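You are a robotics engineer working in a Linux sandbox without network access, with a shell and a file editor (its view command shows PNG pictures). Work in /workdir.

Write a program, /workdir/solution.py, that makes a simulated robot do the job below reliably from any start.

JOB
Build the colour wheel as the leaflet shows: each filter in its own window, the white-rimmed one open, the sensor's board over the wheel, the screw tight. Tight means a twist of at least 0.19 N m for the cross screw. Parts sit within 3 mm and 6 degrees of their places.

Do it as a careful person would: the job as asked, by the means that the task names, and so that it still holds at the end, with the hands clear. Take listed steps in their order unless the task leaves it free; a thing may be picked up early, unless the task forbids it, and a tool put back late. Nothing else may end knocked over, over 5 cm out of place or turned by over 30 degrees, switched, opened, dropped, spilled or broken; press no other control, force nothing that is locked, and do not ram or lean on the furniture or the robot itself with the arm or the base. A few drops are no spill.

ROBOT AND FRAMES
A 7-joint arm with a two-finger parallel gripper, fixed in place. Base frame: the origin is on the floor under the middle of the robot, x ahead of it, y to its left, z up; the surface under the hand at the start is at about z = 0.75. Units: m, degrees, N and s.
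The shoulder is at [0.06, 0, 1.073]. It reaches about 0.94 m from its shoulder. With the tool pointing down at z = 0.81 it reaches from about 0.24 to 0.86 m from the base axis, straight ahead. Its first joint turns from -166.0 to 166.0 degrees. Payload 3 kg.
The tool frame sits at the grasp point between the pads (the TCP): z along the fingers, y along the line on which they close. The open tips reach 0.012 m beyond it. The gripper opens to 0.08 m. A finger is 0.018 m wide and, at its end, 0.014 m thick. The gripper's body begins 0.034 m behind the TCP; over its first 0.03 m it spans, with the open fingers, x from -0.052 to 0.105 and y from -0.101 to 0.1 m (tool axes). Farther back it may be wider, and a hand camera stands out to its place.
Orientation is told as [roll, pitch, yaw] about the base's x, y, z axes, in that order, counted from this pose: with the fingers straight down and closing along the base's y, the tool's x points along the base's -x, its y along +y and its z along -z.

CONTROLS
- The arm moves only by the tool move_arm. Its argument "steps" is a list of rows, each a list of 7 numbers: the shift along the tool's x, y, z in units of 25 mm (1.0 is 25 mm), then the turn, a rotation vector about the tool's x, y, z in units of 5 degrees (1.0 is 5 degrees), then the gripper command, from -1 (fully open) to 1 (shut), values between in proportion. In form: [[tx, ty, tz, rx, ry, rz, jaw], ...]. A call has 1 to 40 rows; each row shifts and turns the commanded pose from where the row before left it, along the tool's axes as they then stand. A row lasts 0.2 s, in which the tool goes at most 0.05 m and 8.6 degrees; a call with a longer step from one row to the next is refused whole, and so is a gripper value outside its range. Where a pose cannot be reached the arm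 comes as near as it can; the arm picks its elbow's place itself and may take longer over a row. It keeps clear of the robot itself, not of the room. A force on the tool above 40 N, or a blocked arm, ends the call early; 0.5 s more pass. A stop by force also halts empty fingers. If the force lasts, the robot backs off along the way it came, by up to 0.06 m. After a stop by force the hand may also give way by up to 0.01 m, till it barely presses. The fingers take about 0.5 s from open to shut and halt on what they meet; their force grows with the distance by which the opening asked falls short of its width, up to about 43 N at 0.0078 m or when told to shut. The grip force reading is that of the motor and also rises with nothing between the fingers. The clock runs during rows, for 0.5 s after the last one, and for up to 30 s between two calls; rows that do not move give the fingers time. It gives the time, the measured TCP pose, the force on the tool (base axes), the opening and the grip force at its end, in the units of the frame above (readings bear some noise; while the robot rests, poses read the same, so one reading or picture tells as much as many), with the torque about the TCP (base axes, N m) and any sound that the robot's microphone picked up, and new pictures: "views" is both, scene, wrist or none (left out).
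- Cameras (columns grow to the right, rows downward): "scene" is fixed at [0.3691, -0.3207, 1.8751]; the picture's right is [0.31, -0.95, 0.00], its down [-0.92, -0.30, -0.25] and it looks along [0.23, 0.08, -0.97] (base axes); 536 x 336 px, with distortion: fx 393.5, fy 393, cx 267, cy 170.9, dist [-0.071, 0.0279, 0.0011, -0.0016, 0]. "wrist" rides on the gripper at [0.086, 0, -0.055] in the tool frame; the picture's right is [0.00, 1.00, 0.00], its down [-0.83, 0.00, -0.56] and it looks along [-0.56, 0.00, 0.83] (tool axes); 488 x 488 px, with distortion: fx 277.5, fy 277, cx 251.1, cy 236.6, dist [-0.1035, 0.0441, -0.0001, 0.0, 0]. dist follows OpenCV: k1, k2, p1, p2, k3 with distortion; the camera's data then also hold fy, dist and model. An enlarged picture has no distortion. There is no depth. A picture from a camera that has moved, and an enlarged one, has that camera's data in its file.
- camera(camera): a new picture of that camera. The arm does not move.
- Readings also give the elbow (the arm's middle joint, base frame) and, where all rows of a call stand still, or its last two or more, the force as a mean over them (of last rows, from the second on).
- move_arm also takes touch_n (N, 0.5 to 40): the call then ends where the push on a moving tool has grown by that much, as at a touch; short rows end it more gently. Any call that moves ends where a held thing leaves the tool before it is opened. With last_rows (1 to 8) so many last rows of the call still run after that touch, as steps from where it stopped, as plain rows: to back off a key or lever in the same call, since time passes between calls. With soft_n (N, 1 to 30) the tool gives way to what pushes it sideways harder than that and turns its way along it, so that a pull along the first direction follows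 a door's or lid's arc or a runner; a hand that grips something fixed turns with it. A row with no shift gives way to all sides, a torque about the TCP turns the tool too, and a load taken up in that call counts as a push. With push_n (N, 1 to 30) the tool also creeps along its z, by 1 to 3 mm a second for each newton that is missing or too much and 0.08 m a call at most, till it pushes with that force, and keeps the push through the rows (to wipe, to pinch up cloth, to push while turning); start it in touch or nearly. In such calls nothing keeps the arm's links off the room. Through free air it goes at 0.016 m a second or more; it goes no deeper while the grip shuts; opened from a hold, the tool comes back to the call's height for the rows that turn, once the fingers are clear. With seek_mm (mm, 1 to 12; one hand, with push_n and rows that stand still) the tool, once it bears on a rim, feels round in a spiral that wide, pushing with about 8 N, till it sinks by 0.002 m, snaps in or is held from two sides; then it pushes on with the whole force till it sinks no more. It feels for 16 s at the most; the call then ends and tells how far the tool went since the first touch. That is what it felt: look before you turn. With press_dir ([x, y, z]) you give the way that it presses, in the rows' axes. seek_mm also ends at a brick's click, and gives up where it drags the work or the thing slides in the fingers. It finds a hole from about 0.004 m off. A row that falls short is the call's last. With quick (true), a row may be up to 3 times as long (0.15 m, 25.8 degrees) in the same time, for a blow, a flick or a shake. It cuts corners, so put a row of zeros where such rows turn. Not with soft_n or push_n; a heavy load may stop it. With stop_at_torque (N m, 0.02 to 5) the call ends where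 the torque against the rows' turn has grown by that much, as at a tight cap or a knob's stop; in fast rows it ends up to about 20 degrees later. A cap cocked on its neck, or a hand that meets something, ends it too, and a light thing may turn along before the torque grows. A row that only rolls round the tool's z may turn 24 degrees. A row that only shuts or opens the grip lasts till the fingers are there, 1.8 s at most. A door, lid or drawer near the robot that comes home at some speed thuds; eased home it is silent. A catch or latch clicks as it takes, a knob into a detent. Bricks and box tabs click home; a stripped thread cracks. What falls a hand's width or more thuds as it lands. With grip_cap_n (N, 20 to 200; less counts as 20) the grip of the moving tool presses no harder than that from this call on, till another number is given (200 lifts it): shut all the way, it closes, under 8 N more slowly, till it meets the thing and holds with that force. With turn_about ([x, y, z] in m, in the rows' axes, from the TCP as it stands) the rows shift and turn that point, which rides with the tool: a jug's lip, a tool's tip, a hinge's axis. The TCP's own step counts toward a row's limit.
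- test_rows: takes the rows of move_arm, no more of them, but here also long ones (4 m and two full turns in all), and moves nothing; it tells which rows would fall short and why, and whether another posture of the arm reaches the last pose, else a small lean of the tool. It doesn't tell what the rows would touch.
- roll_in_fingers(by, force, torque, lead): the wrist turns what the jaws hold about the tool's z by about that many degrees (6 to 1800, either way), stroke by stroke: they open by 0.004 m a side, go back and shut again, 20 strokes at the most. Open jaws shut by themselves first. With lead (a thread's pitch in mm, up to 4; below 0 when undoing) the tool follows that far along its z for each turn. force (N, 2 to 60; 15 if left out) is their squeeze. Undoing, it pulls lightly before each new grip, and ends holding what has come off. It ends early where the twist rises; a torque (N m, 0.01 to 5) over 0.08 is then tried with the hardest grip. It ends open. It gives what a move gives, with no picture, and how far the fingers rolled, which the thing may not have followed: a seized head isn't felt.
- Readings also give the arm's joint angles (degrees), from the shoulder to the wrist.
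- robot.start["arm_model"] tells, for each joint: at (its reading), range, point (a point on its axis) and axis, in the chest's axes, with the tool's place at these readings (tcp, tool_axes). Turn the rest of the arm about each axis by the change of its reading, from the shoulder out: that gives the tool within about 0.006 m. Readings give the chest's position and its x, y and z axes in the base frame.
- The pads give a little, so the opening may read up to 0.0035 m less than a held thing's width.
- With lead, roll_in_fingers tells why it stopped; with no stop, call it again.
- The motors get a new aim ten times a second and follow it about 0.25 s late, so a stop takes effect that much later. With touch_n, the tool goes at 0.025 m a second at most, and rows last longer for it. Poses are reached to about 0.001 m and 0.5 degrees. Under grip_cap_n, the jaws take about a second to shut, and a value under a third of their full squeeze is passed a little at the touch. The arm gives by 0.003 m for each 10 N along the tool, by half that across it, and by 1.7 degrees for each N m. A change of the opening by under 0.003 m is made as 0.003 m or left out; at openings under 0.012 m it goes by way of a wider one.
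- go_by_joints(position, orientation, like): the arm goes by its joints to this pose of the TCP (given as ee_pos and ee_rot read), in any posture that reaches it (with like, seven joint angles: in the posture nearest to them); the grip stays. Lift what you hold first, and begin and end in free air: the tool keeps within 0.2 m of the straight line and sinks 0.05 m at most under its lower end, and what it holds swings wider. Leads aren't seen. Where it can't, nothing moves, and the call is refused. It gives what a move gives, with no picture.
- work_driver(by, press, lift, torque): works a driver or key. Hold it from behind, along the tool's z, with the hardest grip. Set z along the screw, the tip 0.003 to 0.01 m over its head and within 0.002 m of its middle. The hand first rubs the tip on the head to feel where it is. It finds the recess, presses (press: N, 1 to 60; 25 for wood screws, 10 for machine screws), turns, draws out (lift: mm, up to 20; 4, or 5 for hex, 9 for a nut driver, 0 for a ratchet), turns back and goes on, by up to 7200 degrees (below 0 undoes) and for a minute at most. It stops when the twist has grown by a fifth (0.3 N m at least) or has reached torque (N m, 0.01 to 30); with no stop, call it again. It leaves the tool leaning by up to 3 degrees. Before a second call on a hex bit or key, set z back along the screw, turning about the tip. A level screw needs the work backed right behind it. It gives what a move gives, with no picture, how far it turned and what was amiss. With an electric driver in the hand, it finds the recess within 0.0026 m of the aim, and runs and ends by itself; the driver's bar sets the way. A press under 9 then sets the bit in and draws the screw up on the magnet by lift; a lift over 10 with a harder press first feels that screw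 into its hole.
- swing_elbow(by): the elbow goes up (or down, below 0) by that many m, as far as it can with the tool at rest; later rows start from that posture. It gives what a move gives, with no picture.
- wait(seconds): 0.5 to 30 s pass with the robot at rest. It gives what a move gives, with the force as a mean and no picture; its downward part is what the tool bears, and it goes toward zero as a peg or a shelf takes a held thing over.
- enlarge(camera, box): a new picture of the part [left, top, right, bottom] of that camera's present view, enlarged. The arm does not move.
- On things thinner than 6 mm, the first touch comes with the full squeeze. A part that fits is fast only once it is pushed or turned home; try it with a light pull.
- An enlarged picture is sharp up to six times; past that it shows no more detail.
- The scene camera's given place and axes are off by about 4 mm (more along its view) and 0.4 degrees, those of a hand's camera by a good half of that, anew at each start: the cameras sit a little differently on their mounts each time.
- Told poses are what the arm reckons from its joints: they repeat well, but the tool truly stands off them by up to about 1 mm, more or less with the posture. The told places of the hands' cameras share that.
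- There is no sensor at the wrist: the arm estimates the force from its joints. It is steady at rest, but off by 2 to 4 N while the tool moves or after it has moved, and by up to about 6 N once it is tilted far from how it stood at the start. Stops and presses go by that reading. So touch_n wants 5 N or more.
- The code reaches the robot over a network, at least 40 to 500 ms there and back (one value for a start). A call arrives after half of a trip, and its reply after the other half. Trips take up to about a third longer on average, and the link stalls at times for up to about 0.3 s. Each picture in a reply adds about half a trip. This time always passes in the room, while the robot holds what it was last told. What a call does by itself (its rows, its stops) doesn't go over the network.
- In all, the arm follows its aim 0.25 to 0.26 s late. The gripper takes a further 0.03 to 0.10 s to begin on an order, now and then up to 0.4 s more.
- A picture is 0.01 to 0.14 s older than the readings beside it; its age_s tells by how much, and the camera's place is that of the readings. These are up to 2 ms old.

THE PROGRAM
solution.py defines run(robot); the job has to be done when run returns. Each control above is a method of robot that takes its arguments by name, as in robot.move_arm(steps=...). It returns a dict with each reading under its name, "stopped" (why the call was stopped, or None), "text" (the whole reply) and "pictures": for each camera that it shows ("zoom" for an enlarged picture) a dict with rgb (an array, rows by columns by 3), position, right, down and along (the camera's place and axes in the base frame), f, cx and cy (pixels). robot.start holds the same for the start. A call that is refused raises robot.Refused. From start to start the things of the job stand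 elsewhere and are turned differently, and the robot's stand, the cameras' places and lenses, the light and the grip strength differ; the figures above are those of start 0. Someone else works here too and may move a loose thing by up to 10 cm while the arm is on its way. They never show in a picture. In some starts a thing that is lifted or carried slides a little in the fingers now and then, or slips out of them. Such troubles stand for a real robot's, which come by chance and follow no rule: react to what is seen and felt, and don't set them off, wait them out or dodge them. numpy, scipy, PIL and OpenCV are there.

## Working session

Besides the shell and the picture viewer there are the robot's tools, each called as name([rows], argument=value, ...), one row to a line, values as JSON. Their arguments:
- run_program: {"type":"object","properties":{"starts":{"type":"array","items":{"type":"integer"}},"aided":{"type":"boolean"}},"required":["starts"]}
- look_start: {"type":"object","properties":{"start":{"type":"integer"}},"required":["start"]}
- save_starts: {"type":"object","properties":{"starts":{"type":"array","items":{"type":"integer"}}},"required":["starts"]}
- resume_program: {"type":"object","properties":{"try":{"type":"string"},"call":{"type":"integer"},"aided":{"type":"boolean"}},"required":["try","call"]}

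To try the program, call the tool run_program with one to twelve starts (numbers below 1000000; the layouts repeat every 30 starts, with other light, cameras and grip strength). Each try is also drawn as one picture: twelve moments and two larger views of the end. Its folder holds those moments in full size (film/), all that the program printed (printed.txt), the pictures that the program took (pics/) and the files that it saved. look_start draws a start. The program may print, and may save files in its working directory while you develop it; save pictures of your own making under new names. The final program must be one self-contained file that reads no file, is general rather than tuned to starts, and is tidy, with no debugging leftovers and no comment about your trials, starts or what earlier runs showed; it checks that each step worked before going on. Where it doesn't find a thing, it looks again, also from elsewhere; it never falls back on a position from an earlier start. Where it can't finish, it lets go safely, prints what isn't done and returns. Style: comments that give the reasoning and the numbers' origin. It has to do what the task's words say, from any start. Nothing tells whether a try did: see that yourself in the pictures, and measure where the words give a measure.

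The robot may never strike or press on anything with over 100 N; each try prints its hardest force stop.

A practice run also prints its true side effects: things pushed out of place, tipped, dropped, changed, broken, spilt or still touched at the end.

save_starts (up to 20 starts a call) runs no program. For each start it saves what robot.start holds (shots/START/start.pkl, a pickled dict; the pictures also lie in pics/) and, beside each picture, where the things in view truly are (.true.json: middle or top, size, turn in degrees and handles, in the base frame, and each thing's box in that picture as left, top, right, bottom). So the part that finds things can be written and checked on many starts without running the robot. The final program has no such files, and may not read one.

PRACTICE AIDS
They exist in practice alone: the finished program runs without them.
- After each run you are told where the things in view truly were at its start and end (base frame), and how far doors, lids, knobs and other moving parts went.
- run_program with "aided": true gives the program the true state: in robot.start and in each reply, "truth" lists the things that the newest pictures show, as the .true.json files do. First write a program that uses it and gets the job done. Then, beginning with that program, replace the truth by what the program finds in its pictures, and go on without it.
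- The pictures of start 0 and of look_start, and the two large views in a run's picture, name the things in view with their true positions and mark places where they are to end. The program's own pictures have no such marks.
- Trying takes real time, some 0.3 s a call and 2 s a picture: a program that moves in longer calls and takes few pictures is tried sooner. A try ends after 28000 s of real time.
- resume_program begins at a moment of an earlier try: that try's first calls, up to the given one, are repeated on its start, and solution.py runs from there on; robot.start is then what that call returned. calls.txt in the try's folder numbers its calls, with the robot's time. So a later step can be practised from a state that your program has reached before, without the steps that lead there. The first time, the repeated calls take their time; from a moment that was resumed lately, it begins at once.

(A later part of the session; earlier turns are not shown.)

```bash
cd /workdir && cat src/40_vision.py src/50_hand.py
```

```text
# ----------------------------------------------------------------------------
# Pictures, and fitting shapes to them.
# ----------------------------------------------------------------------------

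def told_pose(picture):
    """The camera's pose as told: x right, y down, z along the view."""
    pose = shift(*(1000 * np.asarray(picture["position"])))
    u, _, vt = np.linalg.svd(np.c_[picture["right"], picture["down"], picture["along"]])
    pose[:3, :3] = u @ vt
    return pose


class View:
    """An enlarged picture (these have no distortion) with its camera."""

    def __init__(self, picture, correction):
        self.told = told_pose(picture)
        self.pose = self.told @ correction
        self.f = picture["f"]
        self.centre = np.array([picture["cx"], picture["cy"]])
        self.rgb = np.asarray(picture["rgb"], np.uint8)
        self.size = np.array(self.rgb.shape[1::-1])
        # The root lifts edges among dark things to the weight of bright ones.
        self.tone = 16 * np.sqrt(self.rgb.astype(np.float32) + 8)
        self.blockers = []          # (shape, pose) of what stands in the way
        self.open = np.pad(np.ones(self.size[::-1] - 4, bool), 2)   # pixels that show the room
        self._blurred = {}

    @property
    def eye(self):
        return self.pose[:3, 3]

    def project(self, points):
        local = carry(inv(self.pose), points)
        return self.centre + self.f * local[..., :2] / np.maximum(local[..., 2:], 1.0)

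    def on_plane(self, pixels, z):
        flat = (np.asarray(pixels, float) - self.centre) / self.f
        ray = flat @ self.pose[:3, :2].T + self.pose[:3, 2]
        return self.eye + ray * (z - self.eye[2]) / np.minimum(ray[..., 2:], -1e-3)

    def scale(self, point):
        """Pixels per mm at a point."""
        return self.f / max(1.0, (point - self.eye) @ self.pose[:3, 2])

    def blurred(self, sigma):
        sigma = round(sigma, 1)
        if sigma not in self._blurred:
            self._blurred[sigma] = cv2.GaussianBlur(self.tone, (0, 0), sigma)
        return self._blurred[sigma]

    def shows(self, points, own=None):
        """Which points are in the picture, and behind nothing but their own shape."""
        pixels = self.project(points)
        seen = ((pixels > 4) & (pixels < self.size - 5)).all(1)
        for shape, pose in self.blockers:
            if shape is own or not seen.any():
                continue
            frame = self.project(carry(pose, shape.bounds))
            near = seen & ((pixels > frame.min(0) - 9) & (pixels < frame.max(0) + 9)).all(1)
            if near.any():
                back = inv(pose)
                seen[near] = ~shape.hides(carry(back, points[near]), carry(back, self.eye), -0.4)
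        return seen

    def outline(self, shape, pose):
        """Visible edge points in the shape's frame, their pixels and the normals there."""
        eye = carry(inv(pose), self.eye)
        points, tangents = shape.edges(eye)
        keep = ~shape.hides(points, eye) & self.shows(carry(pose, points), shape)
        points, tangents = points[keep], tangents[keep]
        pixels = self.project(carry(pose, points))
        along = self.project(carry(pose, points + 0.05 * tangents)) - pixels
        # An edge seen end on has no direction in the picture.
        keep = np.linalg.norm(along, axis=1) > 0.0125 * self.scale(pose[:3, 3])
        along = unit(along[keep])
        return points[keep], pixels[keep], np.c_[-along[:, 1], along[:, 0]]

    def silhouette(self, shape, pose):
        mask = np.zeros(self.open.shape, np.uint8)
        for corners in shape.hulls:
            pixels = self.project(carry(pose, corners)).clip(-9000, 9000)
            cv2.fillConvexPoly(mask, cv2.convexHull((8 * pixels).astype(np.int32)), 1, shift=3)
        return mask.view(bool)

    def colour(self, points, glossy):
        """The median colour at the points.

        Glare bleaches glossy things, so only the most saturated fifth of their points counts.
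        """
        colours = sample(cv2.blur(self.rgb, (3, 3)), self.project(points)[None])[0]
        saturation = hsv(colours)[1]
        return np.median(colours[saturation >= np.percentile(saturation, 80 * glossy)], axis=0)

    def edge_field(self, sigma):
        """Edge directions as doubled angles, so that dark to light equals light to dark."""
        dx, dy = (cv2.Sobel(self.blurred(sigma), cv2.CV_32F, *order) * sigma / 8
                  for order in ((1, 0), (0, 1)))
        strength = (dx * dx + dy * dy).mean(2)
        field = np.dstack([(dx * dx - dy * dy).mean(2), 2 * (dx * dy).mean(2)])
        return field / ((strength + 16) ** 0.8)[..., None]      # faint edges count nearly as much


def sample(image, pixels):
    pixels = pixels.astype(np.float32)
    return cv2.remap(image, pixels[..., 0], pixels[..., 1], cv2.INTER_LINEAR,
                     borderMode=cv2.BORDER_REPLICATE)


def find_edges(view, pixels, normals, reach):
    """Offset of the best edge along each normal (pixels) and its weight, 0 to 1."""
    sigma = max(0.8, reach / 6)
    step = sigma / 2
    offsets = step * np.arange(-int(reach / step) - 3, int(reach / step) + 4)
    line = pixels[:, None] + offsets[None, :, None] * normals[:, None]
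    aside = 1.3 * sigma * np.c_[normals[:, 1], -normals[:, 0]][:, None]
    profile = sum(sample(view.blurred(sigma), line + k * aside) for k in (-1, 0, 1)) / 3
    slope = np.sqrt(((profile[:, 4:] - profile[:, :-4]) ** 2).mean(2))
    before, here, after, offsets = slope[:, :-2], slope[:, 1:-1], slope[:, 2:], offsets[3:-3]
    peak = (here >= before) & (here > after)
    best = (peak * np.sqrt(here) * np.exp(-(offsets / reach) ** 2)).argmax(1)
    a, b, c, peak = (v[np.arange(len(best)), best] for v in (before, here, after, peak))
    fine = np.clip(0.5 * (a - c) / np.minimum(a - 2 * b + c, -1e-6), -1, 1)
    # Grain makes steps of up to about 2 tone values; real edges make 5 and more.
    return offsets[best] + step * fine, peak * np.clip((b - 1.5) / 5, 0, 1)


def fit(views, shape, pose, slack, reach=2.0, pivot=(0, 0, 0), level=False):
    """Draw a shape onto the edges in the views, from up to `reach` mm off.

    `slack` tells how far the pose may plausibly move in each of its own six
    directions, or with `level` in the room's (mm and degrees, turning about the
    pivot; 0 holds it).
    Gives the pose and the share of the visible outline that was found.
    """
    slack = np.array(slack, float)
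    free = slack > 0
    moved = np.zeros(6)
    finest = 1.6 / max(view.scale(carry(pose, pivot)) for view in views)
    share = 0.0
    for mm in [reach] + list(np.geomspace(max(reach, finest), finest, 6)) + [finest]:
        rows, gaps, weights, spans = [], [], [], []
        for view in views:
            points, pixels, normals = view.outline(shape, pose)
            if len(points) < 8:
                continue
            span = max(2.0, mm * view.scale(carry(pose, pivot)))
            gap, weight = find_edges(view, pixels, normals, span)
            to_camera = inv(view.pose) @ pose
            local = carry(to_camera, points)
            pull = np.c_[normals, -(normals * local[:, :2]).sum(1) / local[:, 2]]
            pull = pull * view.f / local[:, 2:] @ to_camera[:3, :3]
            rows.append(np.c_[pull, np.radians(np.cross(points - pivot, pull))])
            gaps.append(gap)
            weights.append(weight)
            spans.append(np.full(len(gap), span))
        if not rows:
            return pose, 0.0
        rows, gaps, weights, spans = (np.concatenate(v) for v in (rows, gaps, weights, spans))
        axes = np.kron(np.eye(2), pose[:3, :3].T if level else np.eye(3))
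        rows = rows @ axes
        change = np.zeros(6)
        for _ in range(3):
            rest = gaps - rows @ change
            weight = weights / (1 + (rest / (0.3 * spans)) ** 2) / (0.5 * spans) ** 2
            a = rows[:, free]
            change[free] = np.linalg.solve(
                a.T @ (a * weight[:, None]) + np.diag(slack[free] ** -2.0),
                a.T @ (weight * gaps) - moved[free] / slack[free] ** 2)
        moved += change
        pose = pose @ shift(*pivot) @ nudge(axes @ change) @ inv(shift(*pivot))
        share = float(np.mean(np.minimum(1, 2 * weights) * (np.abs(gaps - rows @ change) < 1.2)))
    return pose, share


def best_fit(views, shape, guesses, *settings, **named):
    return max((fit(views, shape, guess, *settings, **named) for guess in guesses),
               key=lambda item: item[1], default=(None, 0.0))


def search(views, shape, poses, offsets, step, count=3):
    """Try the poses at all the offsets, which lie `step` mm apart, and give the best.

    A pose scores by how well the pictures' edges run along the shape's own.
    """
    middle = carry(poses[0], shape.points.mean(0))
    fields = [view.edge_field(max(0.8, 0.5 * step * view.scale(middle))) for view in views]
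    scored = []
    for pose in poses:
        score, seen = np.zeros(len(offsets)), 0
        for view, field in zip(views, fields):
            points, _, normals = view.outline(shape, pose)
            if len(points) < 20:
                continue
            some = np.linspace(0, len(points) - 1, min(len(points), 200 // len(views))).astype(int)
            local = carry(inv(view.pose) @ pose, points[some])
            x, y, z = (np.float32(local.T[:, None])
                       + np.float32((offsets @ view.pose[:3, :3]).T[..., None]))
            zoom = np.float32(view.f) / np.maximum(z, 5)
            met = cv2.remap(field, x * zoom + np.float32(view.centre[0]),
                            y * zoom + np.float32(view.centre[1]), cv2.INTER_LINEAR)
            nx, ny = normals[some].T
            wanted = np.float32(np.c_[nx * nx - ny * ny, 2 * nx * ny]).ravel()
            score += met.reshape(len(offsets), -1) @ wanted * len(points) / len(some)
            seen += len(points)
        for _ in range(min(count, 3, len(offsets)) if seen else 0):
            best = score.argmax()
            scored.append((score[best] / seen, shift(*offsets[best]) @ pose))
            score[np.linalg.norm(offsets - offsets[best], axis=1) < 2.5 * step] = -np.inf
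    return [pose for _, pose in sorted(scored, key=lambda item: -item[0])[:count]]


def grid(span, step, axes=np.eye(3)[:2]):
    """Offsets of up to `span` along each of the axes."""
    ticks = step * np.arange(-int(span / step), int(span / step) + 1)
    return np.array(list(itertools.product(ticks, repeat=len(axes)))) @ axes


# ----------------------------------------------------------------------------
# The arm and its camera.
# ----------------------------------------------------------------------------

FINGERS_DOWN = np.diag([-1.0, 1.0, -1.0, 1.0])
TIP = 11.8              # the fingertips reach this far beyond the TCP
HEEL = -5.7             # and the pads begin here
PAD = 9.0               # half of a finger's width
PADS = UP * (TIP + HEEL) / 2      # between the pads' middles
FULL_GAP = 80.0
STICTION = np.array([0.4, 0.4, 0.4, 0.2, 0.2, 0.2])
TWIST_LIMIT = 140.0     # the last joint turns 166 degrees each way, and the elbow uses up some
# The hand camera in the tool's frame as the robot tells it; calibration corrects it.
TOLD_MOUNT = shift(85.6, 0, -53.75) @ turn(y=-34.22) @ turn(z=90)


class Trouble(Exception):
    """A step has not worked; the message says what was seen or felt."""


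def tool_pose(point, yaw, lean=0.0):
    """The camera faces along `yaw`; a lean swings the fingers on in that direction."""
    return shift(*point) @ turn(z=yaw) @ turn(y=-lean) @ FINGERS_DOWN


def lean_of(pose):
    return float(np.degrees(np.arctan2(-pose[2, 0], -pose[2, 2])))


def about_pads(x=0.0, y=0.0, z=0.0):
    return shift(*PADS) @ turn(x, y, z) @ shift(*-PADS)


def swing_of(pose):
    """The shortest turn from straight down to the tool's z: a rotation vector in its axes."""
    axis = np.cross(-UP, pose[:3, 2]) @ pose[:3, :3]
    return unit(axis) * np.degrees(np.arctan2(length(axis), -pose[2, 2]))


def finger_boxes(gap):
    """x, y and z ranges in the tool's frame: the pads, and the fingers that splay behind them."""
    return [(x, sorted(side * (gap / 2 + np.array(y))), z) for side in (-1, 1)
            for x, y, z in [((-PAD, PAD), (0, 14.5), (HEEL, TIP)), ((-10, 10), (8, 21), (-16, HEEL)),
                            ((-11, 11), (14, 27), (-28, -16)), ((-11, 11), (8, 27), (-38, -28))]]


PALM = ((-21, 21), (-102, 102), (-100, -34))
BODY_BOXES = [PALM,
              ((-30, 30), (-100, 100), (-115, -65)),
              ((-52, -25), (-18, 18), (-88, -46)),      # the box opposite the camera
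              ((73, 106), (-15, 15), (-86, -49)),       # the camera
              ((30, 73), (-6, 6), (-100, -68))]         # its bracket
ARM_RADIUS = 61.0       # it is about 55 mm thick, but the arm picks its elbow's place itself
# From the wrist joint along the forearm and to its left, where it has a housing and a strut.
FOREARM = np.array([(0, -10), (0, 35), (0, 75), (60, 70), (120, 55), (170, 25), (170, -5),
                    (220, 0), (270, 0), (320, 0)])


def open_pads():
    """The edges of the fully opened pads that face the camera."""
    shape = Shape(0.5)
    end = 9.2       # their corners are rounded, and so seem to end short of the tips
    for side in (-1, 1):
        inner, outer, heel = side * (FULL_GAP / 2 + np.array([1.5, 9.3, 8.4]))
        for x, z in [(8.9, end), (8.9, HEEL), (-8.9, HEEL)]:
            shape.line([x, inner, z], [x, heel, z])
        shape.line([8.9, outer, end], [8.9, outer, HEEL]).line([3, heel, HEEL], [-8.9, heel, HEEL])
    return shape


class Hand:
    """Moves the tool through poses and takes pictures with its camera."""

    def __init__(self, robot):
        self.robot = robot
        model = robot.start["arm_model"]
        joints = 1000 * np.array(model["point"])
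        self.shoulder = joints[0] + 1000 * np.array(robot.start["chest position"])
        self.upper_arm = length(joints[3] - joints[1])
        self.forearm = length(joints[5] - joints[3])
        to_tcp = 1000 * np.array(model["tcp"]) - joints[5]
        self.wrist_back = float(to_tcp @ model["axis"][6])
        self.wrist_aside = float(np.sqrt(to_tcp @ to_tcp - self.wrist_back ** 2))
        # The forearm's axis passes above the elbow joint, by this angle as seen from the wrist.
        self.crank = float(np.arccos(unit(joints[5] - joints[3]) @ model["axis"][4]))
        bend = np.arccos(unit(joints[3] - joints[1]) @ unit(joints[5] - joints[3]))
        self.straight_elbow = model["at"][3] - float(np.degrees(bend))
        # The last joint turns against the yaw; this yaw is the middle of its range.
        self.easy_twist = -float(np.mean(model["range"][6]))
        self.lens = robot.start["pictures"]["wrist"]
        self.correction = np.eye(4)
        # The told places of tool and camera disagree by about 1 mm, the same all
        # over the table. The camera's are taken, as things are found with them.
        self.offset = np.zeros(3)
        self.opening = FULL_GAP
        self.read(robot.start)
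        self.offset = (told_pose(self.lens) - self.pose @ TOLD_MOUNT)[:3, 3]
        self.read(robot.start)
        self.restart_aim()

    def read(self, reply):
        self.reply = reply
        self.pose = shift(*(1000 * np.array(reply["ee_pos"]) + self.offset))
        self.pose[:3, :3] = Rotation.from_euler("xyz", reply["ee_rot"], degrees=True).as_matrix()
        self.pose = self.pose @ FINGERS_DOWN
        self.gap = 1000 * reply["finger_gap"]
        self.wound = -reply["joint angles"][6] - self.easy_twist
        self.force = np.array(reply.get("mean force", reply["contact_force"]))
        return reply

    def restart_aim(self):
        """After a stop, rows go on from about where the tool stands."""
        self.aim = self.pose.copy()

    def wrist(self, pose):
        """Where the wrist joint is when the arm stretches out to a tool pose."""
        back = pose[:3, 3] - self.wrist_back * pose[:3, 2]
        inward = self.shoulder - back
        return back + self.wrist_aside * unit(inward - (inward @ pose[:3, 2]) * pose[:3, 2])

    def spare_reach(self, pose):
        return self.upper_arm + self.forearm - length(self.wrist(pose) - self.shoulder)

    def arm(self, pose):
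        """Middles of balls of ARM_RADIUS that fill the wrist and the forearm, elbow up."""
        axis = pose[:3, 2]
        back, wrist = pose[:3, 3] - self.wrist_back * axis, self.wrist(pose)
        for _ in range(3):
            span = length(self.shoulder - wrist)
            inward = (self.shoulder - wrist) / span
            cos = (self.forearm ** 2 + span ** 2 - self.upper_arm ** 2) / (2 * self.forearm * span)
            rise = np.arccos(min(cos, 1.0)) + self.crank
            along = np.cos(rise) * inward + np.sin(rise) * unit(UP - inward[2] * inward)
            wrist = back + self.wrist_aside * unit(along - (along @ axis) * axis)
        left = unit(np.cross(axis, along))
        return np.vstack([back + 45 * axis, back, wrist + FOREARM @ np.array([along, left])])

    def twist(self, pose):
        """About how far the last joint is from the middle of its range at a pose."""
        yaw = yaw_of(pose @ turn(*-swing_of(pose)) @ FINGERS_DOWN)
        return wrap(yaw - bearing(pose[:3, 3] - self.shoulder) - self.easy_twist)

    def posed(self, point, twist, swing):
        yaw = twist + self.easy_twist + bearing(point - self.shoulder)
        return tool_pose(point, yaw) @ turn(*swing)

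    def between(self, start, end, spacing=30.0):
        """Poses along the straight line, turning the way that the last joint allows."""
        a, b = (np.r_[p[:3, 3], self.twist(p), swing_of(p)] for p in (start, end))
        a[3] = self.wound + wrap(a[3] - self.wound)
        n = int(max(length(b[:3] - a[:3]) / spacing, length(b[3:] - a[3:]) / 16)) + 1
        path = np.linspace(a, b, n + 1)
        out = path[:, :2] - self.shoulder[:2]
        radii = np.linalg.norm(out, axis=1, keepdims=True)
        # The line is bent outwards where it would pass close by the robot's own column.
        path[:, :2] += unit(out) * np.maximum(0, min(400, radii[0, 0], radii[-1, 0]) - radii)
        return [self.posed(v[:3], v[3], v[4:]) for v in path]

    def rows(self, aims):
        jaw = float(1 - 2 * self.opening / FULL_GAP)
        return [[*map(float, as_six(inv(a) @ b) / [25, 25, 25, 5, 5, 5]), jaw]
                for a, b in zip(aims, aims[1:])]

    def can_reach(self, goal, *further):
        reply = self.robot.test_rows(steps=self.rows([*self.between(self.aim, goal, 80), *further]))
        return not reply.get("would fall short")

    def move(self, poses, pace=45.0, rest=0, **options):
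        """Go through the poses, `pace` mm a row at most, then stand for `rest` rows.

        Tells whether the tool went all the way.
        """
        aims = [self.aim]
        for pose in poses:
            start, way = aims[-1], as_six(inv(aims[-1]) @ pose)
            n = int(max(length(way[:3]) / pace, length(way[3:]) / 8.4)) + 1
            aims += [start @ nudge(way * (i + 1) / n) for i in range(n)]
        aims += [aims[-1]] * rest
        for first in range(0, len(aims) - 1, 40):
            part = aims[first:first + 41]
            reply = self.read(self.robot.move_arm(steps=self.rows(part), **options))
            self.aim = nudge(as_six(part[-1]))      # keeps rounding errors from piling up
            if reply["stopped"] or "out of reach" in reply["text"] or "leant on" in reply["text"]:
                self.restart_aim()
                return False
        if rest and poses:
            # Rows are relative, so the robot's aim drifts from the one reckoned here. At rest
            # the tool is off its aim only by what the joints' friction leaves.
            off = as_six(inv(self.pose) @ self.aim) / 2
            self.aim = self.pose @ nudge(np.clip(off, -STICTION, STICTION))
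        return True

    def bend_elbow(self):
        """At full stretch the elbow can pass its dead point, and rows do not bring it back."""
        joints = list(self.reply["joint angles"])
        if joints[3] < self.straight_elbow + 3:
            joints[3] = self.straight_elbow + 25
            point = self.pose[:3, 3] - self.offset
            point += 20 * heading(bearing(self.shoulder - point))
            self.read(self.robot.go_by_joints(position=(point / 1000).tolist(),
                                              orientation=self.reply["ee_rot"], like=joints))
            self.restart_aim()

    def set_jaw(self, opening, rest=2):
        self.opening = float(np.clip(opening, 0, FULL_GAP))
        self.move([], rest=rest)

    @property
    def mount(self):
        return TOLD_MOUNT @ self.correction

    def look(self, point=None, radius=None):
        """A picture of the ball of that radius round the point, or of all in view."""
        side = self.lens["rgb"].shape[0]
        middle, half = np.full(2, side / 2), side / 2
        if point is not None:
            x, y, z = carry(inv(self.pose @ self.mount), point)
            z = max(z, 20.0)
            r2 = min((x * x + y * y) / z ** 2, 2.0)
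            bend = 1 + self.lens["dist"][0] * r2 + self.lens["dist"][1] * r2 ** 2
            # Enlarging more than six times shows no more detail.
            half = np.clip(self.lens["f"] * radius / z * np.sqrt(1 + r2), side / 12, side / 2)
            middle = [self.lens["cx"], self.lens["cy"]] + self.lens["f"] * bend * np.r_[x, y] / z
            middle = np.clip(middle, half, side - half)
        frame = [float(v) for v in (*(middle - half), *(middle + half))]
        view = View(self.robot.enlarge(camera="wrist", box=frame)["pictures"]["zoom"],
                    self.correction)
        own = boxes_shape(finger_boxes(self.gap) + [((-21, 21), (-102, 102), (-70, -34))])
        view.blockers.append((own, self.tool_in(view)))
        # The margin covers the camera's misplacement, some 3 mm, before it is calibrated.
        view.open &= ~ndimage.binary_dilation(view.silhouette(own, self.tool_in(view)),
                                              iterations=14)
        return view

    def tool_in(self, view):
        """The tool's pose at the time of a picture."""
        return view.pose @ inv(self.mount)

    def calibrate(self):
        """Find where the camera truly sits, from how it sees the open pads."""
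        view, pads = self.look(self.pose[:3, 3], 65), open_pads()
        view.blockers.clear()
        offsets = grid(8, 0.8, view.pose[:3, :3].T)
        guesses = search([view], pads, [self.tool_in(view)], offsets, 0.8)
        tool, share = best_fit([view], pads, guesses, [3, 3, 3, 0, 0, 0.3], reach=0.8)
        if share > 0.4:
            self.correction = inv(TOLD_MOUNT) @ inv(tool) @ view.pose

    def align(self, views, points):
        """Find how the camera is truly turned, from where it has seen one point ahead of the tool.

        A camera that is askew sees that point go round in a circle as the tool turns.
        """
        tools = [self.tool_in(view) for view in views]
        terms = np.vstack([np.c_[tool[:2, :2], np.eye(2)] for tool in tools])
        x, y = np.linalg.lstsq(terms, np.array(points)[:, :2].ravel(), rcond=None)[0][:2]
        lever = (carry(inv(tools[0]), points[0]) - PADS)[2]
        back = about_pads(np.degrees(y / lever), np.degrees(-x / lever))
        self.correction = inv(TOLD_MOUNT) @ back @ self.mount
```

```bash
cd /workdir && cat src/60_survey.py
```

```text
# ----------------------------------------------------------------------------
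# Finding things on the table.
# ----------------------------------------------------------------------------

HALF_HEIGHT = 9.0       # of a typical part


def table_bearings(picture, shoulder):
    """Between which directions from the shoulder the green table lies within reach."""
    angles, radii = np.meshgrid(np.arange(-140, 141, 2.0), np.arange(400, 881, 20.0))
    points = np.stack([shoulder[0] + radii * np.cos(np.radians(angles)),
                       shoulder[1] + radii * np.sin(np.radians(angles)), TABLE + 0 * radii], -1)
    view = View(picture, np.eye(4))     # the lens's slight distortion does not matter here
    green = is_table(*hsv(sample(cv2.blur(view.rgb, (3, 3)), view.project(points))))
    green &= view.shows(points.reshape(-1, 3)).reshape(green.shape)
    if green.sum() < 100:
        return -110.0, 110.0
    return tuple(np.percentile(angles[green], [6, 94]))


class Chart:
    """A grid over the arm's surroundings, onto which views are laid."""

    CELL = 4.0

    def __init__(self, views):
        self.views = views
        eyes = np.array([view.eye[:2] for view in views])
        low, high = eyes.min(0) - 500, eyes.max(0) + 500
        self.xy = np.stack(np.meshgrid(np.arange(low[0], high[0], self.CELL),
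                                       np.arange(low[1], high[1], self.CELL)), -1)

    def share(self, test, height):
        """For each cell at that height, the share of the views in which its colour passes."""
        points = np.dstack([self.xy, np.full(self.xy.shape[:2], TABLE + height)])
        votes = np.zeros((*self.xy.shape[:2], 2), np.float32)
        for view in self.views:
            marks = np.dstack([test(*hsv(view.rgb)) & view.open, view.open]).astype(np.float32)
            votes += sample(marks, view.project(points).clip(-9, 9999))
        return votes[..., 0] / np.maximum(votes[..., 1], 0.5)

    def patches(self, test, height, size, allowed=None, yaws=range(0, 180, 5), count=3):
        """The best places for a rectangle of a colour that has other colours round it."""
        share = self.share(test, height)
        rim = 16
        n = int((np.hypot(*size) / 2 + 1.5 * rim) / self.CELL)
        offsets = self.CELL * np.stack(np.meshgrid(*[np.arange(-n, n + 1)] * 2), -1)
        best, best_yaw = np.full(share.shape, -1.0), np.zeros(share.shape)
        for yaw in yaws:
            outside = (np.abs(offsets @ turn(z=yaw)[:2, :2]) - np.array(size) / 2).max(-1)
            inner, ring = outside < 0, (outside >= 0) & (outside < rim)
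            score = cv2.filter2D(share, -1, inner / inner.sum() - ring / ring.sum())
            best_yaw[score > best] = yaw
            best = np.maximum(best, score)
        if allowed is not None:
            best[~allowed(self.xy)] = -1
        found = []
        while len(found) < count and best.max() > 0.15:
            cell = np.unravel_index(best.argmax(), best.shape)
            found.append(upright(*self.xy[cell], TABLE, best_yaw[cell]))
            best[np.linalg.norm(self.xy - self.xy[cell], axis=-1) < max(size) / 2] = -1
        return found

    def table(self):
        """The outline of the table's top, as far as it was seen."""
        green = ndimage.binary_opening(self.share(is_table, 0) > 0.6, iterations=4)
        labels, _ = ndimage.label(green)
        sizes = np.bincount(labels[green], minlength=2)
        large = green & (sizes[labels] > 0.2 * sizes.max())
        return cv2.convexHull(self.xy[large].astype(np.float32))

    def stand(self):
        fits = [fit(self.views, STAND, pose @ turn(z=half) @ shift(-25), [20, 20, 3, 0, 0, 8],
                    reach=8, pivot=(25, 0, PLATE_TOP))
                for pose in self.patches(is_pale, PLATE_TOP, (210, 156)) for half in (0, 180)]
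        pose, share = max(fits, key=lambda item: item[1], default=(None, 0))
        return pose if share > 0.6 else None    # turned the wrong way, half the edges still fit

    def leaflet(self, stand):
        """Its foot is a pale strip somewhere behind the stand."""
        def behind(xy):
            return (np.abs((xy - stand[:2, 3]) @ stand[:2, :2] - [25, 280]) < [300, 170]).all(-1)

        fits = [fit(self.views, LEAFLET, foot @ shift(y=-22) @ LEAFLET_SLOPE, [15, 5, 8, 1, 2, 2], 8)
                for foot in self.patches(is_pale, 12, (420, 30), behind,
                                         yaw_of(stand) + np.arange(-30, 31, 2.0))]
        return max(fits, key=lambda item: item[1], default=(None, 0))[0]

    def solid(self, shape, test):
        """Where a tall thing of one colour stands: its silhouette covers that colour best."""
        gains = [(2.0 * test(*hsv(view.rgb)) - 1) * view.open for view in self.views]
        size = np.ptp(shape.hulls[0], axis=0)

        def cover(x, y, arc):       # the yaw is counted in mm along the thing's end
            pose = upright(x, y, TABLE, np.degrees(2 * arc / size[0]))
            return sum(gain[view.silhouette(shape, pose)].sum()
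                       for view, gain in zip(self.views, gains)
                       if carry(inv(view.pose) @ pose, shape.hulls[0])[:, 2].min() > 100), pose

        def climb(place, steps):
            best = cover(*place)
            for step in steps:
                moving = True
                while moving:
                    moving = False
                    for move in step * np.vstack([np.eye(3), -np.eye(3)]):
                        trial = cover(*(place + move))
                        if trial[0] > best[0]:
                            best, place, moving = trial, place + move, True
            return *best, place

        starts = [climb(np.r_[pose[:2, 3], np.radians(yaw) * size[0] / 2], [30, 12])
                  for pose in self.patches(test, size[2] / 2, size[:2], yaws=range(0, 180, 30),
                                           count=4) for yaw in (0, 60, 120)]
        if not starts:
            return None
        score, pose, _ = climb(max(starts, key=lambda item: item[0])[2], [6, 3, 1.5])
        return pose if score > 0 else None


def painted(view, part, pose):
    """Whether the part's colours are seen where they would be at that pose."""
    glossy = part in FILTERS.values()       # and of one colour all over
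    for points, test in part.paint:
        facing = glossy | ~part.shape.hides(points, carry(inv(pose), view.eye))
        points = carry(pose, points)
        points = points[facing & view.shows(points, part.shape)]
        if len(points) >= 3 and not test(*hsv(view.colour(points, glossy))):
            return False
    return True


def by_white_rim(view, pose):
    """The wheel's pose, turned by whole windows: they differ by the white rim alone."""
    def brightness(turned):
        return hsv(view.colour(carry(turned, WHEEL.paint[1][0]), False))[2]

    return max((pose @ turn(z=40 * k) for k in range(9)), key=brightness)


def orientations(part, tilts):
    """All the ways round that a part can lie at these tilts, about 15 degrees apart."""
    for tilt in tilts:
        count = max(1, round(24 * np.sin(np.radians(tilt))))
        for way, spin in itertools.product(range(count), range(0, part.period or 1, 15)):
            yield turn(*(tilt * heading(360 * way / count))) @ turn(z=spin)


def find_fallen(views, part, middle):
    """The pose of a part that lies any way round with its middle about there, or None."""
    shape = ROUGH_DRIVER if part is DRIVER else part.shape
    slack = [4, 4, 4, 15, 15, 15 if part.period else 0]

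    def best_of(at, turns, span, step, count):
        poses = [at @ turned @ shift(*-part.middle) for turned in turns]
        guesses = search(views, shape, poses, grid(span, step, np.eye(3)), step, count)
        return best_fit(views, shape, guesses, slack, 1.5 * step, part.middle)

    def merit(pose, share):
        """Upside down, a part shows fewer edges and so fits more easily; that is discounted."""
        showing = [view for view in views
                   if view.shows(carry(pose, shape.points), shape).mean() > 0.3]
        if len(showing) < 2 or carry(pose, part.corners)[:, 2].min() < TABLE - 4:
            return 0
        if 2 * sum(painted(view, part, pose) for view in showing) < len(showing):
            share -= 1 if part in FILTERS.values() else 0.2     # filters differ by colour alone
        return share - tilt_of(pose) / 1800

    # Each search steps by about what the part's edges move between two of its turns.
    coarse, fine, found = max(1.4, part.extent / 10), max(0.5, part.extent / 60), []
    for tilts in ((0, 15), range(30, 151, 15), (165, 180)):
        pose, share = best_of(shift(*middle), orientations(part, tilts), 9 + part.extent / 5,
                              coarse, 4 + 2 * len(tilts))
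        if share > 0.3:
            pose = by_white_rim(views[1], pose) if part is WHEEL else pose
            found += [(pose, share), best_of(pose @ shift(*part.middle),
                                             [turn(*by) for by in grid(4, 1)], 2 * fine, fine, 4)]
    pose, share = max(found, key=lambda item: merit(*item), default=(None, 0))
    if pose is None or merit(pose, share) < 0.45:
        return None
    if part is SPACER and tilt_of(pose) > 90:       # it is the same either way up
        return pose @ shift(z=part.height) @ turn(x=180)
    return pose


class Blob:
    """Something small that lies about: the spot under it, its width and its pixels' colours."""

    def __init__(self, place, size, colours, range_):
        self.place, self.size, self.range = place, size, range_
        self.colours = hsv(colours)
        # No part is higher than 30 mm, and the wide ones no higher than 16.
        self.shape = Shape(99).cylinder(size / 2, 0, 30 if size < 65 else 16)

    def unlike(self, part):
        """About 0 if the blob has the part's size and colours, 1 and more if it hasn't."""
        share = np.mean(part.paint[0][1](*self.colours))
        if part is SENSOR:      # its black body tells it from the green filter
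            dark, board = is_dark(*self.colours), is_board(*self.colours)
            share = min(2 * np.mean(dark), np.mean(dark | board))
        return 2 * abs(np.log(self.size / part.size)) + 3 * max(0.0, 0.5 - share)


def all_pixels(view):
    return np.stack(np.meshgrid(*map(np.arange, view.size)), -1)


def log_colours(rgb):
    """In logarithms a shadow shifts all three channels alike and leaves the tint as it was."""
    return np.log(cv2.GaussianBlur(rgb.astype(np.float32), (0, 0), 0.8) + 10)


def gather_blobs(view, odd, known=()):
    """Join odd pixels into blobs, which rest on the table or on the known things."""
    odd = ndimage.binary_opening(odd, np.ones((2, 2)))
    labels, count = ndimage.label(ndimage.binary_fill_holes(
        ndimage.binary_closing(odd, iterations=2)))
    blobs = []
    for label in range(1, count + 1):
        inside = labels == label
        if (inside & odd).sum() <= 8:
            continue
        # Follow the line of sight down to half a part's height above what it meets. Where it
        # passes close by an edge before that, the thing may as well lie on that edge.
        pixel = all_pixels(view)[inside].mean(0)
        sight = view.on_plane(pixel, np.arange(TABLE + 110, TABLE - 2, -1)[:, None])
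        room = np.min([sight[:, 2] - TABLE,
                       *(shape.distance(carry(inv(pose), sight)) for shape, pose in known)], axis=0)
        first, last = np.argmax(room <= HALF_HEIGHT), np.argmax(room <= 0) - int(HALF_HEIGHT)
        for middle in sight[[first, last] if last - first > 10 else [first]]:
            slant = unit(middle - view.eye) @ view.pose[:3, 2]
            size = 2 * np.sqrt(inside.sum() * slant / np.pi) / view.scale(middle)
            if 6 < size < 180:
                blobs.append(Blob(middle - HALF_HEIGHT * UP, size, view.rgb[inside & odd],
                                  length(middle - view.eye)))
    return blobs


def find_changes(before, view, known):
    """What differs between two views from one place, by more than a pixel's shift would make."""
    source = before.project(view.on_plane(all_pixels(view), TABLE + PLATE_TOP))
    old, new = sample(log_colours(before.rgb), source), log_colours(view.rgb)
    both = view.open & (sample(before.open.astype(np.uint8), source) > 0)
    new -= np.median((new - old)[both], axis=0)
    change = np.maximum(new - cv2.dilate(old, None), cv2.erode(old, None) - new).max(2)
    return gather_blobs(view, both & (change > 0.14), known)


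def find_blobs(view, table, known):
    """What differs from the table in a view, leaving out the known things."""
    ground = view.on_plane(all_pixels(view), TABLE).reshape(-1, 3)
    top = Shape(1e3).prism(table[:, 0], 0, 2 * TABLE)
    free = view.open & (top.distance(ground) < -4).reshape(view.open.shape)
    for shape, pose in known:
        if carry(inv(view.pose) @ pose, np.vstack(shape.hulls))[:, 2].max() > 50:
            free &= ~ndimage.binary_dilation(view.silhouette(shape, pose), iterations=3)
    green = free & is_table(*hsv(view.rgb))
    if green.sum() < 500:
        return []
    logs = log_colours(view.rgb)
    backdrop = np.median(logs[green], axis=0)
    for _ in range(2):
        change = logs - backdrop
        light = change.mean(2)
        odd = (np.linalg.norm(change - light[..., None], axis=2) > 0.13) | (light > 0.4)
        odd |= light < -0.75
        bare = (green & ~ndimage.binary_dilation(odd, iterations=2)).astype(np.float32)
        backdrop = backdrop + (cv2.blur(change * bare[..., None], (61, 61))
                               / (cv2.blur(bare, (61, 61))[..., None] + 0.02))
    return gather_blobs(view, odd & free)
```

```bash
cd /workdir && cat src/70_room.py
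```

```text
# ----------------------------------------------------------------------------
# Keeping clear: grips and ways for the hand among the things on the table.
# ----------------------------------------------------------------------------

PLAY = 10.0             # the jaws open this much wider than a part
# Close to the table, the hand can lean this far before its box or its camera touches.
LOW_LEANS = (-48, 28)
DOUBT = 4.0             # the hand's body and the arm are less well known than the fingers
BODY_CLOUD = boxes_cloud(BODY_BOXES, 10)


@functools.lru_cache(maxsize=None)
def finger_cloud(gap):
    return boxes_cloud(finger_boxes(gap), 5)


class Grip:
    """A way to take a part: the jaws' opening and the tool's pose in the part's frame.

    Leaning the fingers outwards lengthens the reach, from 800 mm to 895 mm at 48 degrees.
    short, rise: the pads stop short of the part's axis, or higher up than usual.
    roll, aside: the jaws come down rolled, or wide open and to one side (-1 or 1). As
        they shut they draw the part straight, as they do when they meet flat faces askew;
        `shut` is the tool's pose then.
    """

    def __init__(self, part, yaw, lean=0, short=0, rise=0, roll=0, aside=0):
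        def tool_at(yaw, roll):
            cos, sin, _ = heading(lean)
            height = part.tips + rise + TIP * cos + (PAD - 2) * abs(sin)    # rounded corners
            tool = tool_pose(UP * height - heading(yaw) * (PADS[2] * sin + short), yaw, lean)
            tool = tool @ about_pads(x=roll)
            across = carry(inv(tool), part.corners[part.corners[:, 2] > part.tips])[:, 1]
            return tool @ shift(y=(across.max() + across.min()) / 2), np.ptp(across)

        self.askew = wrap(yaw, part.faces) if part.faces else 0
        self.shut, self.width = tool_at(yaw - self.askew, 0)
        tool, width = tool_at(yaw, roll)
        self.opening = FULL_GAP if aside else width + PLAY
        self.tool = tool @ shift(y=aside * (self.opening - width - PLAY) / 2)
        self.cost = (abs(self.askew) / 5 + abs(short) / 2 + abs(rise) / 3 + abs(roll) / 3
                     + 4 * abs(aside))
        # How much of the part's height lies between the pads, in mm.
        flat = part.width / 3 if part.faces == 90 else 0
        flank = (np.outer(np.arange(part.tips, part.height - 1, 0.25), UP)
                 - heading(yaw - self.askew) * np.clip(short, -flat, flat))
        self.overlap = (np.abs(carry(inv(self.shut), flank) - PADS).max(1) < PAD - 0.5).sum() / 4


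def hover(part, pose, tool, room=8.0):
    """The tool's pose lifted till the fingertips are clear above the part."""
    tips = carry(tool, finger_cloud(part.width))[:, 2].min()
    return shift(z=carry(pose, part.corners)[:, 2].max() + room - tips) @ tool


class Room:
    """What is known to stand on the table."""

    def __init__(self, hand):
        self.hand = hand
        self.table = None
        self.stand = None
        self.fixtures = {}      # shape: pose
        self.fitted = {}        # part: its pose in the frame of its seat
        self.blobs = []         # whatever lies about loose
        self.snags = []         # tool poses on the way to which the hand met something unknown

    def known(self):
        return [*self.fixtures.items(), (STAND, self.stand), (FOOT, self.stand),
                *((part.shape, self.pose_of(part)) for part in self.fitted)]

    def seat(self, part):
        """Where the part belongs. The wheel has play on its shaft, and its windows with it."""
        if part in FILTERS.values():
            return self.pose_of(WHEEL) @ inv(WHEEL.seat) @ part.seat
        return self.stand @ part.seat

    def pose_of(self, part):
        return self.seat(part) @ self.fitted[part]

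    def accept(self, part, pose):
        """Count the part as fitted if it is seated well within the job's 3 mm and 6 degrees."""
        off = inv(self.seat(part)) @ pose
        x, y, z = carry(off, part.middle) - part.middle
        if part is SCREW:       # it sinks as it is turned
            z -= np.clip(z, -SCREW_TRAVEL, 0)
        twist = abs(wrap(yaw_of(off), part.period)) if part.period else 0
        if length([x, y, z]) > 2.4 or max(tilt_of(off), twist - WHEEL_PLAY * (part is WHEEL)) > 5:
            return False
        self.fitted[part] = off
        return True

    def notice(self, view, recognised=()):
        """Replace the loose things that a view should show by those that it does."""
        def in_sight(blob):
            ball = blob.place + ring(blob.size / 2 + 10, 0)
            return view.shows(ball).all() and sample(
                view.open.astype(np.uint8), view.project(ball)[None]).all()

        fresh = [blob for blob in find_blobs(view, self.table, self.known() + list(recognised))
                 if length((blob.place - self.hand.shoulder)[:2]) < 930]
        self.blobs = [blob for blob in self.blobs if not in_sight(blob)] + fresh
        return fresh

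    def forget(self, part, pose):
        """Drop the blobs that were this part, which is about to be gripped."""
        self.blobs = [blob for blob in self.blobs
                      if part.shape.distance(carry(inv(pose), [blob.place + HALF_HEIGHT * UP])) > 12]

    def distance(self, points, horizon=30.0):
        """The least distance of the points from the things, if it is under the horizon."""
        low, high = points.min(0) - horizon, points.max(0) + horizon
        least = horizon
        for shape, pose in self.known() + [(blob.shape, shift(*blob.place)) for blob in self.blobs]:
            corners = carry(pose, shape.bounds)
            if (corners.max(0) > low).all() and (corners.min(0) < high).all():
                least = min(least, shape.distance(carry(inv(pose), points)).min())
        return least

    def clearance(self, tool, opening, load=None, doubt=DOUBT):
        """How much room the hand has at a pose. `load`: points of a held part."""
        fingers = finger_cloud(round(opening))
        body = carry(tool, BODY_CLOUD)
        return min(self.distance(carry(tool, fingers if load is None else np.r_[fingers, load])),
                   self.distance(body) - doubt, body[:, 2].min() - TABLE - DOUBT,
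                   self.distance(self.hand.arm(tool), 100) - ARM_RADIUS - doubt)

    def ease(self, tool, opening, doubt=DOUBT):
        """How good a pose is for work: roomy, and well inside the arm's and last joint's range.

        Below zero it is of no use. The first 2 mm of room matter most, and 7 mm are enough.
        """
        twist = abs(self.hand.twist(tool))
        leeway = min(self.hand.spare_reach(tool) - 3, (TWIST_LIMIT - twist) / 2)
        if leeway > -30:
            leeway = min(leeway, self.clearance(tool, opening, doubt=doubt) - 0.5)
        return (min(leeway, 7) + 4 * min(leeway, 2)) * (1 - twist / 400)

    def hidden(self, point, eye):
        return any(shape.hides(carry(inv(pose), [point]), carry(inv(pose), eye))[0]
                   for shape, pose in self.known())

    def rate(self, part, pose, grip, doubt=DOUBT):
        """A grip's ease, and what it costs in risks and in further handling."""
        tool = pose @ grip.tool
        fingers = carry(tool, finger_cloud(round(grip.opening)))
        graze = min(fingers[:, 2].min() - TABLE,
                    part.shape.distance(carry(inv(pose), fingers)).min())
        ease = min(self.ease(tool, grip.opening, doubt), 30 * graze, 10 * (grip.overlap - 2.5),
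                   5 * self.hand.spare_reach(shift(z=part.clear + 15) @ tool))
        cost = grip.cost + length(swing_of(tool)) / 6
        if ease > 0:        # the fingers also need room to come straight down, and to shut
            swept = [fingers + height * UP for height in (10, 20, 30)]
            swept += [carry(tool, finger_cloud(gap))
                      for gap in range(part.width, round(grip.opening), 12)]
            ease = min(ease, 10 * self.distance(np.vstack(swept)))
            eye = (hover(part, pose, tool) @ self.hand.mount)[:3, 3]
            cost += 4 * self.hidden(carry(pose, part.middle), eye)
            cost += 12 * any(length(as_six(inv(snag) @ tool)) < 25 for snag in self.snags)
        if tilt_of(pose) > 30:      # it should be possible to set it down upright
            lean = lean_of(grip.shut)
            cost += abs(lean - np.clip(lean, *LOW_LEANS))
        return ease, cost

    def plain_grips(self, part, pose, leans, seat=None):
        """Firm and straight grips, the best first; given a seat, those that serve there too."""
        @functools.lru_cache(maxsize=None)
        def ease_at_seat(yaw, lean):
            grip = Grip(part, yaw, lean)
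            return max(self.ease(seat @ turned @ grip.tool, grip.opening) for turned in part.turns)

        options = []
        for lean, yaw in itertools.product(leans, range(0, 360, part.faces or 10)):
            grip = Grip(part, yaw, lean)
            ease, cost = self.rate(part, pose, grip)
            if ease > 0 and seat is not None:
                ease = min(ease, 4 * ease_at_seat(yaw % (part.period or 10), lean))
            if ease > 0:
                options.append((ease - cost, grip))
        return [grip for _, grip in sorted(options, key=lambda option: -option[0])]

    def any_grips(self, part, pose, doubt=DOUBT):
        """Grips for a part that is far out, hemmed in or tipped over, the best first.

        The best plain grips, even if of no use, are improved by small random changes.
        """
        steps = np.array([5, 4, 2, 2, 6, 1])
        # Only a squat thing that stands on the table can be drawn along by the jaws.
        sideways = part not in (SCREW, DRIVER) and tilt_of(pose) < 15 and pose[2, 3] < TABLE + 5
        limits = [720, 180, 14, 10, 12 * sideways, sideways]

        @functools.lru_cache(maxsize=None)
        def rated(*numbers):
            grip = Grip(part, *numbers)
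            if ((np.abs(numbers) > limits).any() or abs(grip.askew) > part.faces / 3.3
                    or length(swing_of(pose @ grip.tool)) > 66):
                return -np.inf, -np.inf, grip
            ease, cost = self.rate(part, pose, grip, doubt)
            return ease - cost / (1 if ease > 0 else 5) + 1000 * (ease > 0), ease, grip

        starts = itertools.product(range(0, 360, part.faces or 15), range(-170, 180, 10), [0], [0],
                                   [0], [0])
        dice, options = np.random.default_rng(len(self.snags)), []
        for best in sorted(starts, key=lambda numbers: -rated(*numbers)[0])[:10]:
            for _ in range(250):
                trial = tuple(best + steps * dice.integers(-2, 3, 6) * (dice.random(6) < 0.4))
                if rated(*trial)[0] > rated(*best)[0]:
                    best = trial
            options.append(rated(*best))
        options.sort(key=lambda option: -option[0])
        grips = [grip for _, ease, grip in options if ease > 0]
        # As a last resort, count on the hand's rounded corners and on its stopping at a touch.
        return grips if grips or doubt < 0 else self.any_grips(part, pose, -3.0)

    def free_spots(self, near, radius):
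        """Spots on the table, in easy reach, with that much room round them; the nearest first."""
        spots = [np.r_[(self.hand.shoulder + out * heading(angle))[:2], TABLE]
                 for out in range(480, 741, 40) for angle in range(-140, 141, 4)]
        return sorted((spot for spot in spots
                       if cv2.pointPolygonTest(self.table, tuple(spot[:2]), True) > radius + 60
                       and self.distance(spot[None], radius) >= radius),
                      key=lambda spot: length(spot - near))

    def raised(self, tool, margin, load=None):
        """The pose, lifted till the hand and its load have that margin.

        They also keep above the height of the parts, in case one has been moved unseen.
        """
        tips = finger_cloud(round(self.hand.gap))
        lowest = carry(tool, tips if load is None else np.r_[tips, load])[:, 2].min()
        for rise in np.arange(max(0, TABLE + 32 - lowest), 400, 8):
            if self.clearance(shift(z=rise) @ tool, self.hand.gap, load) >= margin:
                break
        return shift(z=rise) @ tool

    def way(self, goal, load, margin):
        """Poses that lead straight up, across above all in between, and down to the goal."""
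        poses = self.hand.between(self.hand.aim, goal, 20)
        heights = [self.raised(pose, margin, load)[2, 3] for pose in poses]
        # No dips on the way, and each height is gained a step before it is needed.
        heights = ndimage.maximum_filter1d(heights, 3, mode="nearest")
        heights = np.minimum(np.maximum.accumulate(heights),
                             np.maximum.accumulate(heights[::-1])[::-1])
        return [shift(z=z - pose[2, 3]) @ pose for pose, z in zip(poses, heights)] + [goal]

    def travel(self, goal, load=None, margin=14.0):
        """Take the hand that way, at half speed with a load. Tells whether it got there."""
        self.hand.bend_elbow()
        return self.hand.move(self.way(goal, load, margin), 45 if load is None else 25, rest=2)
```

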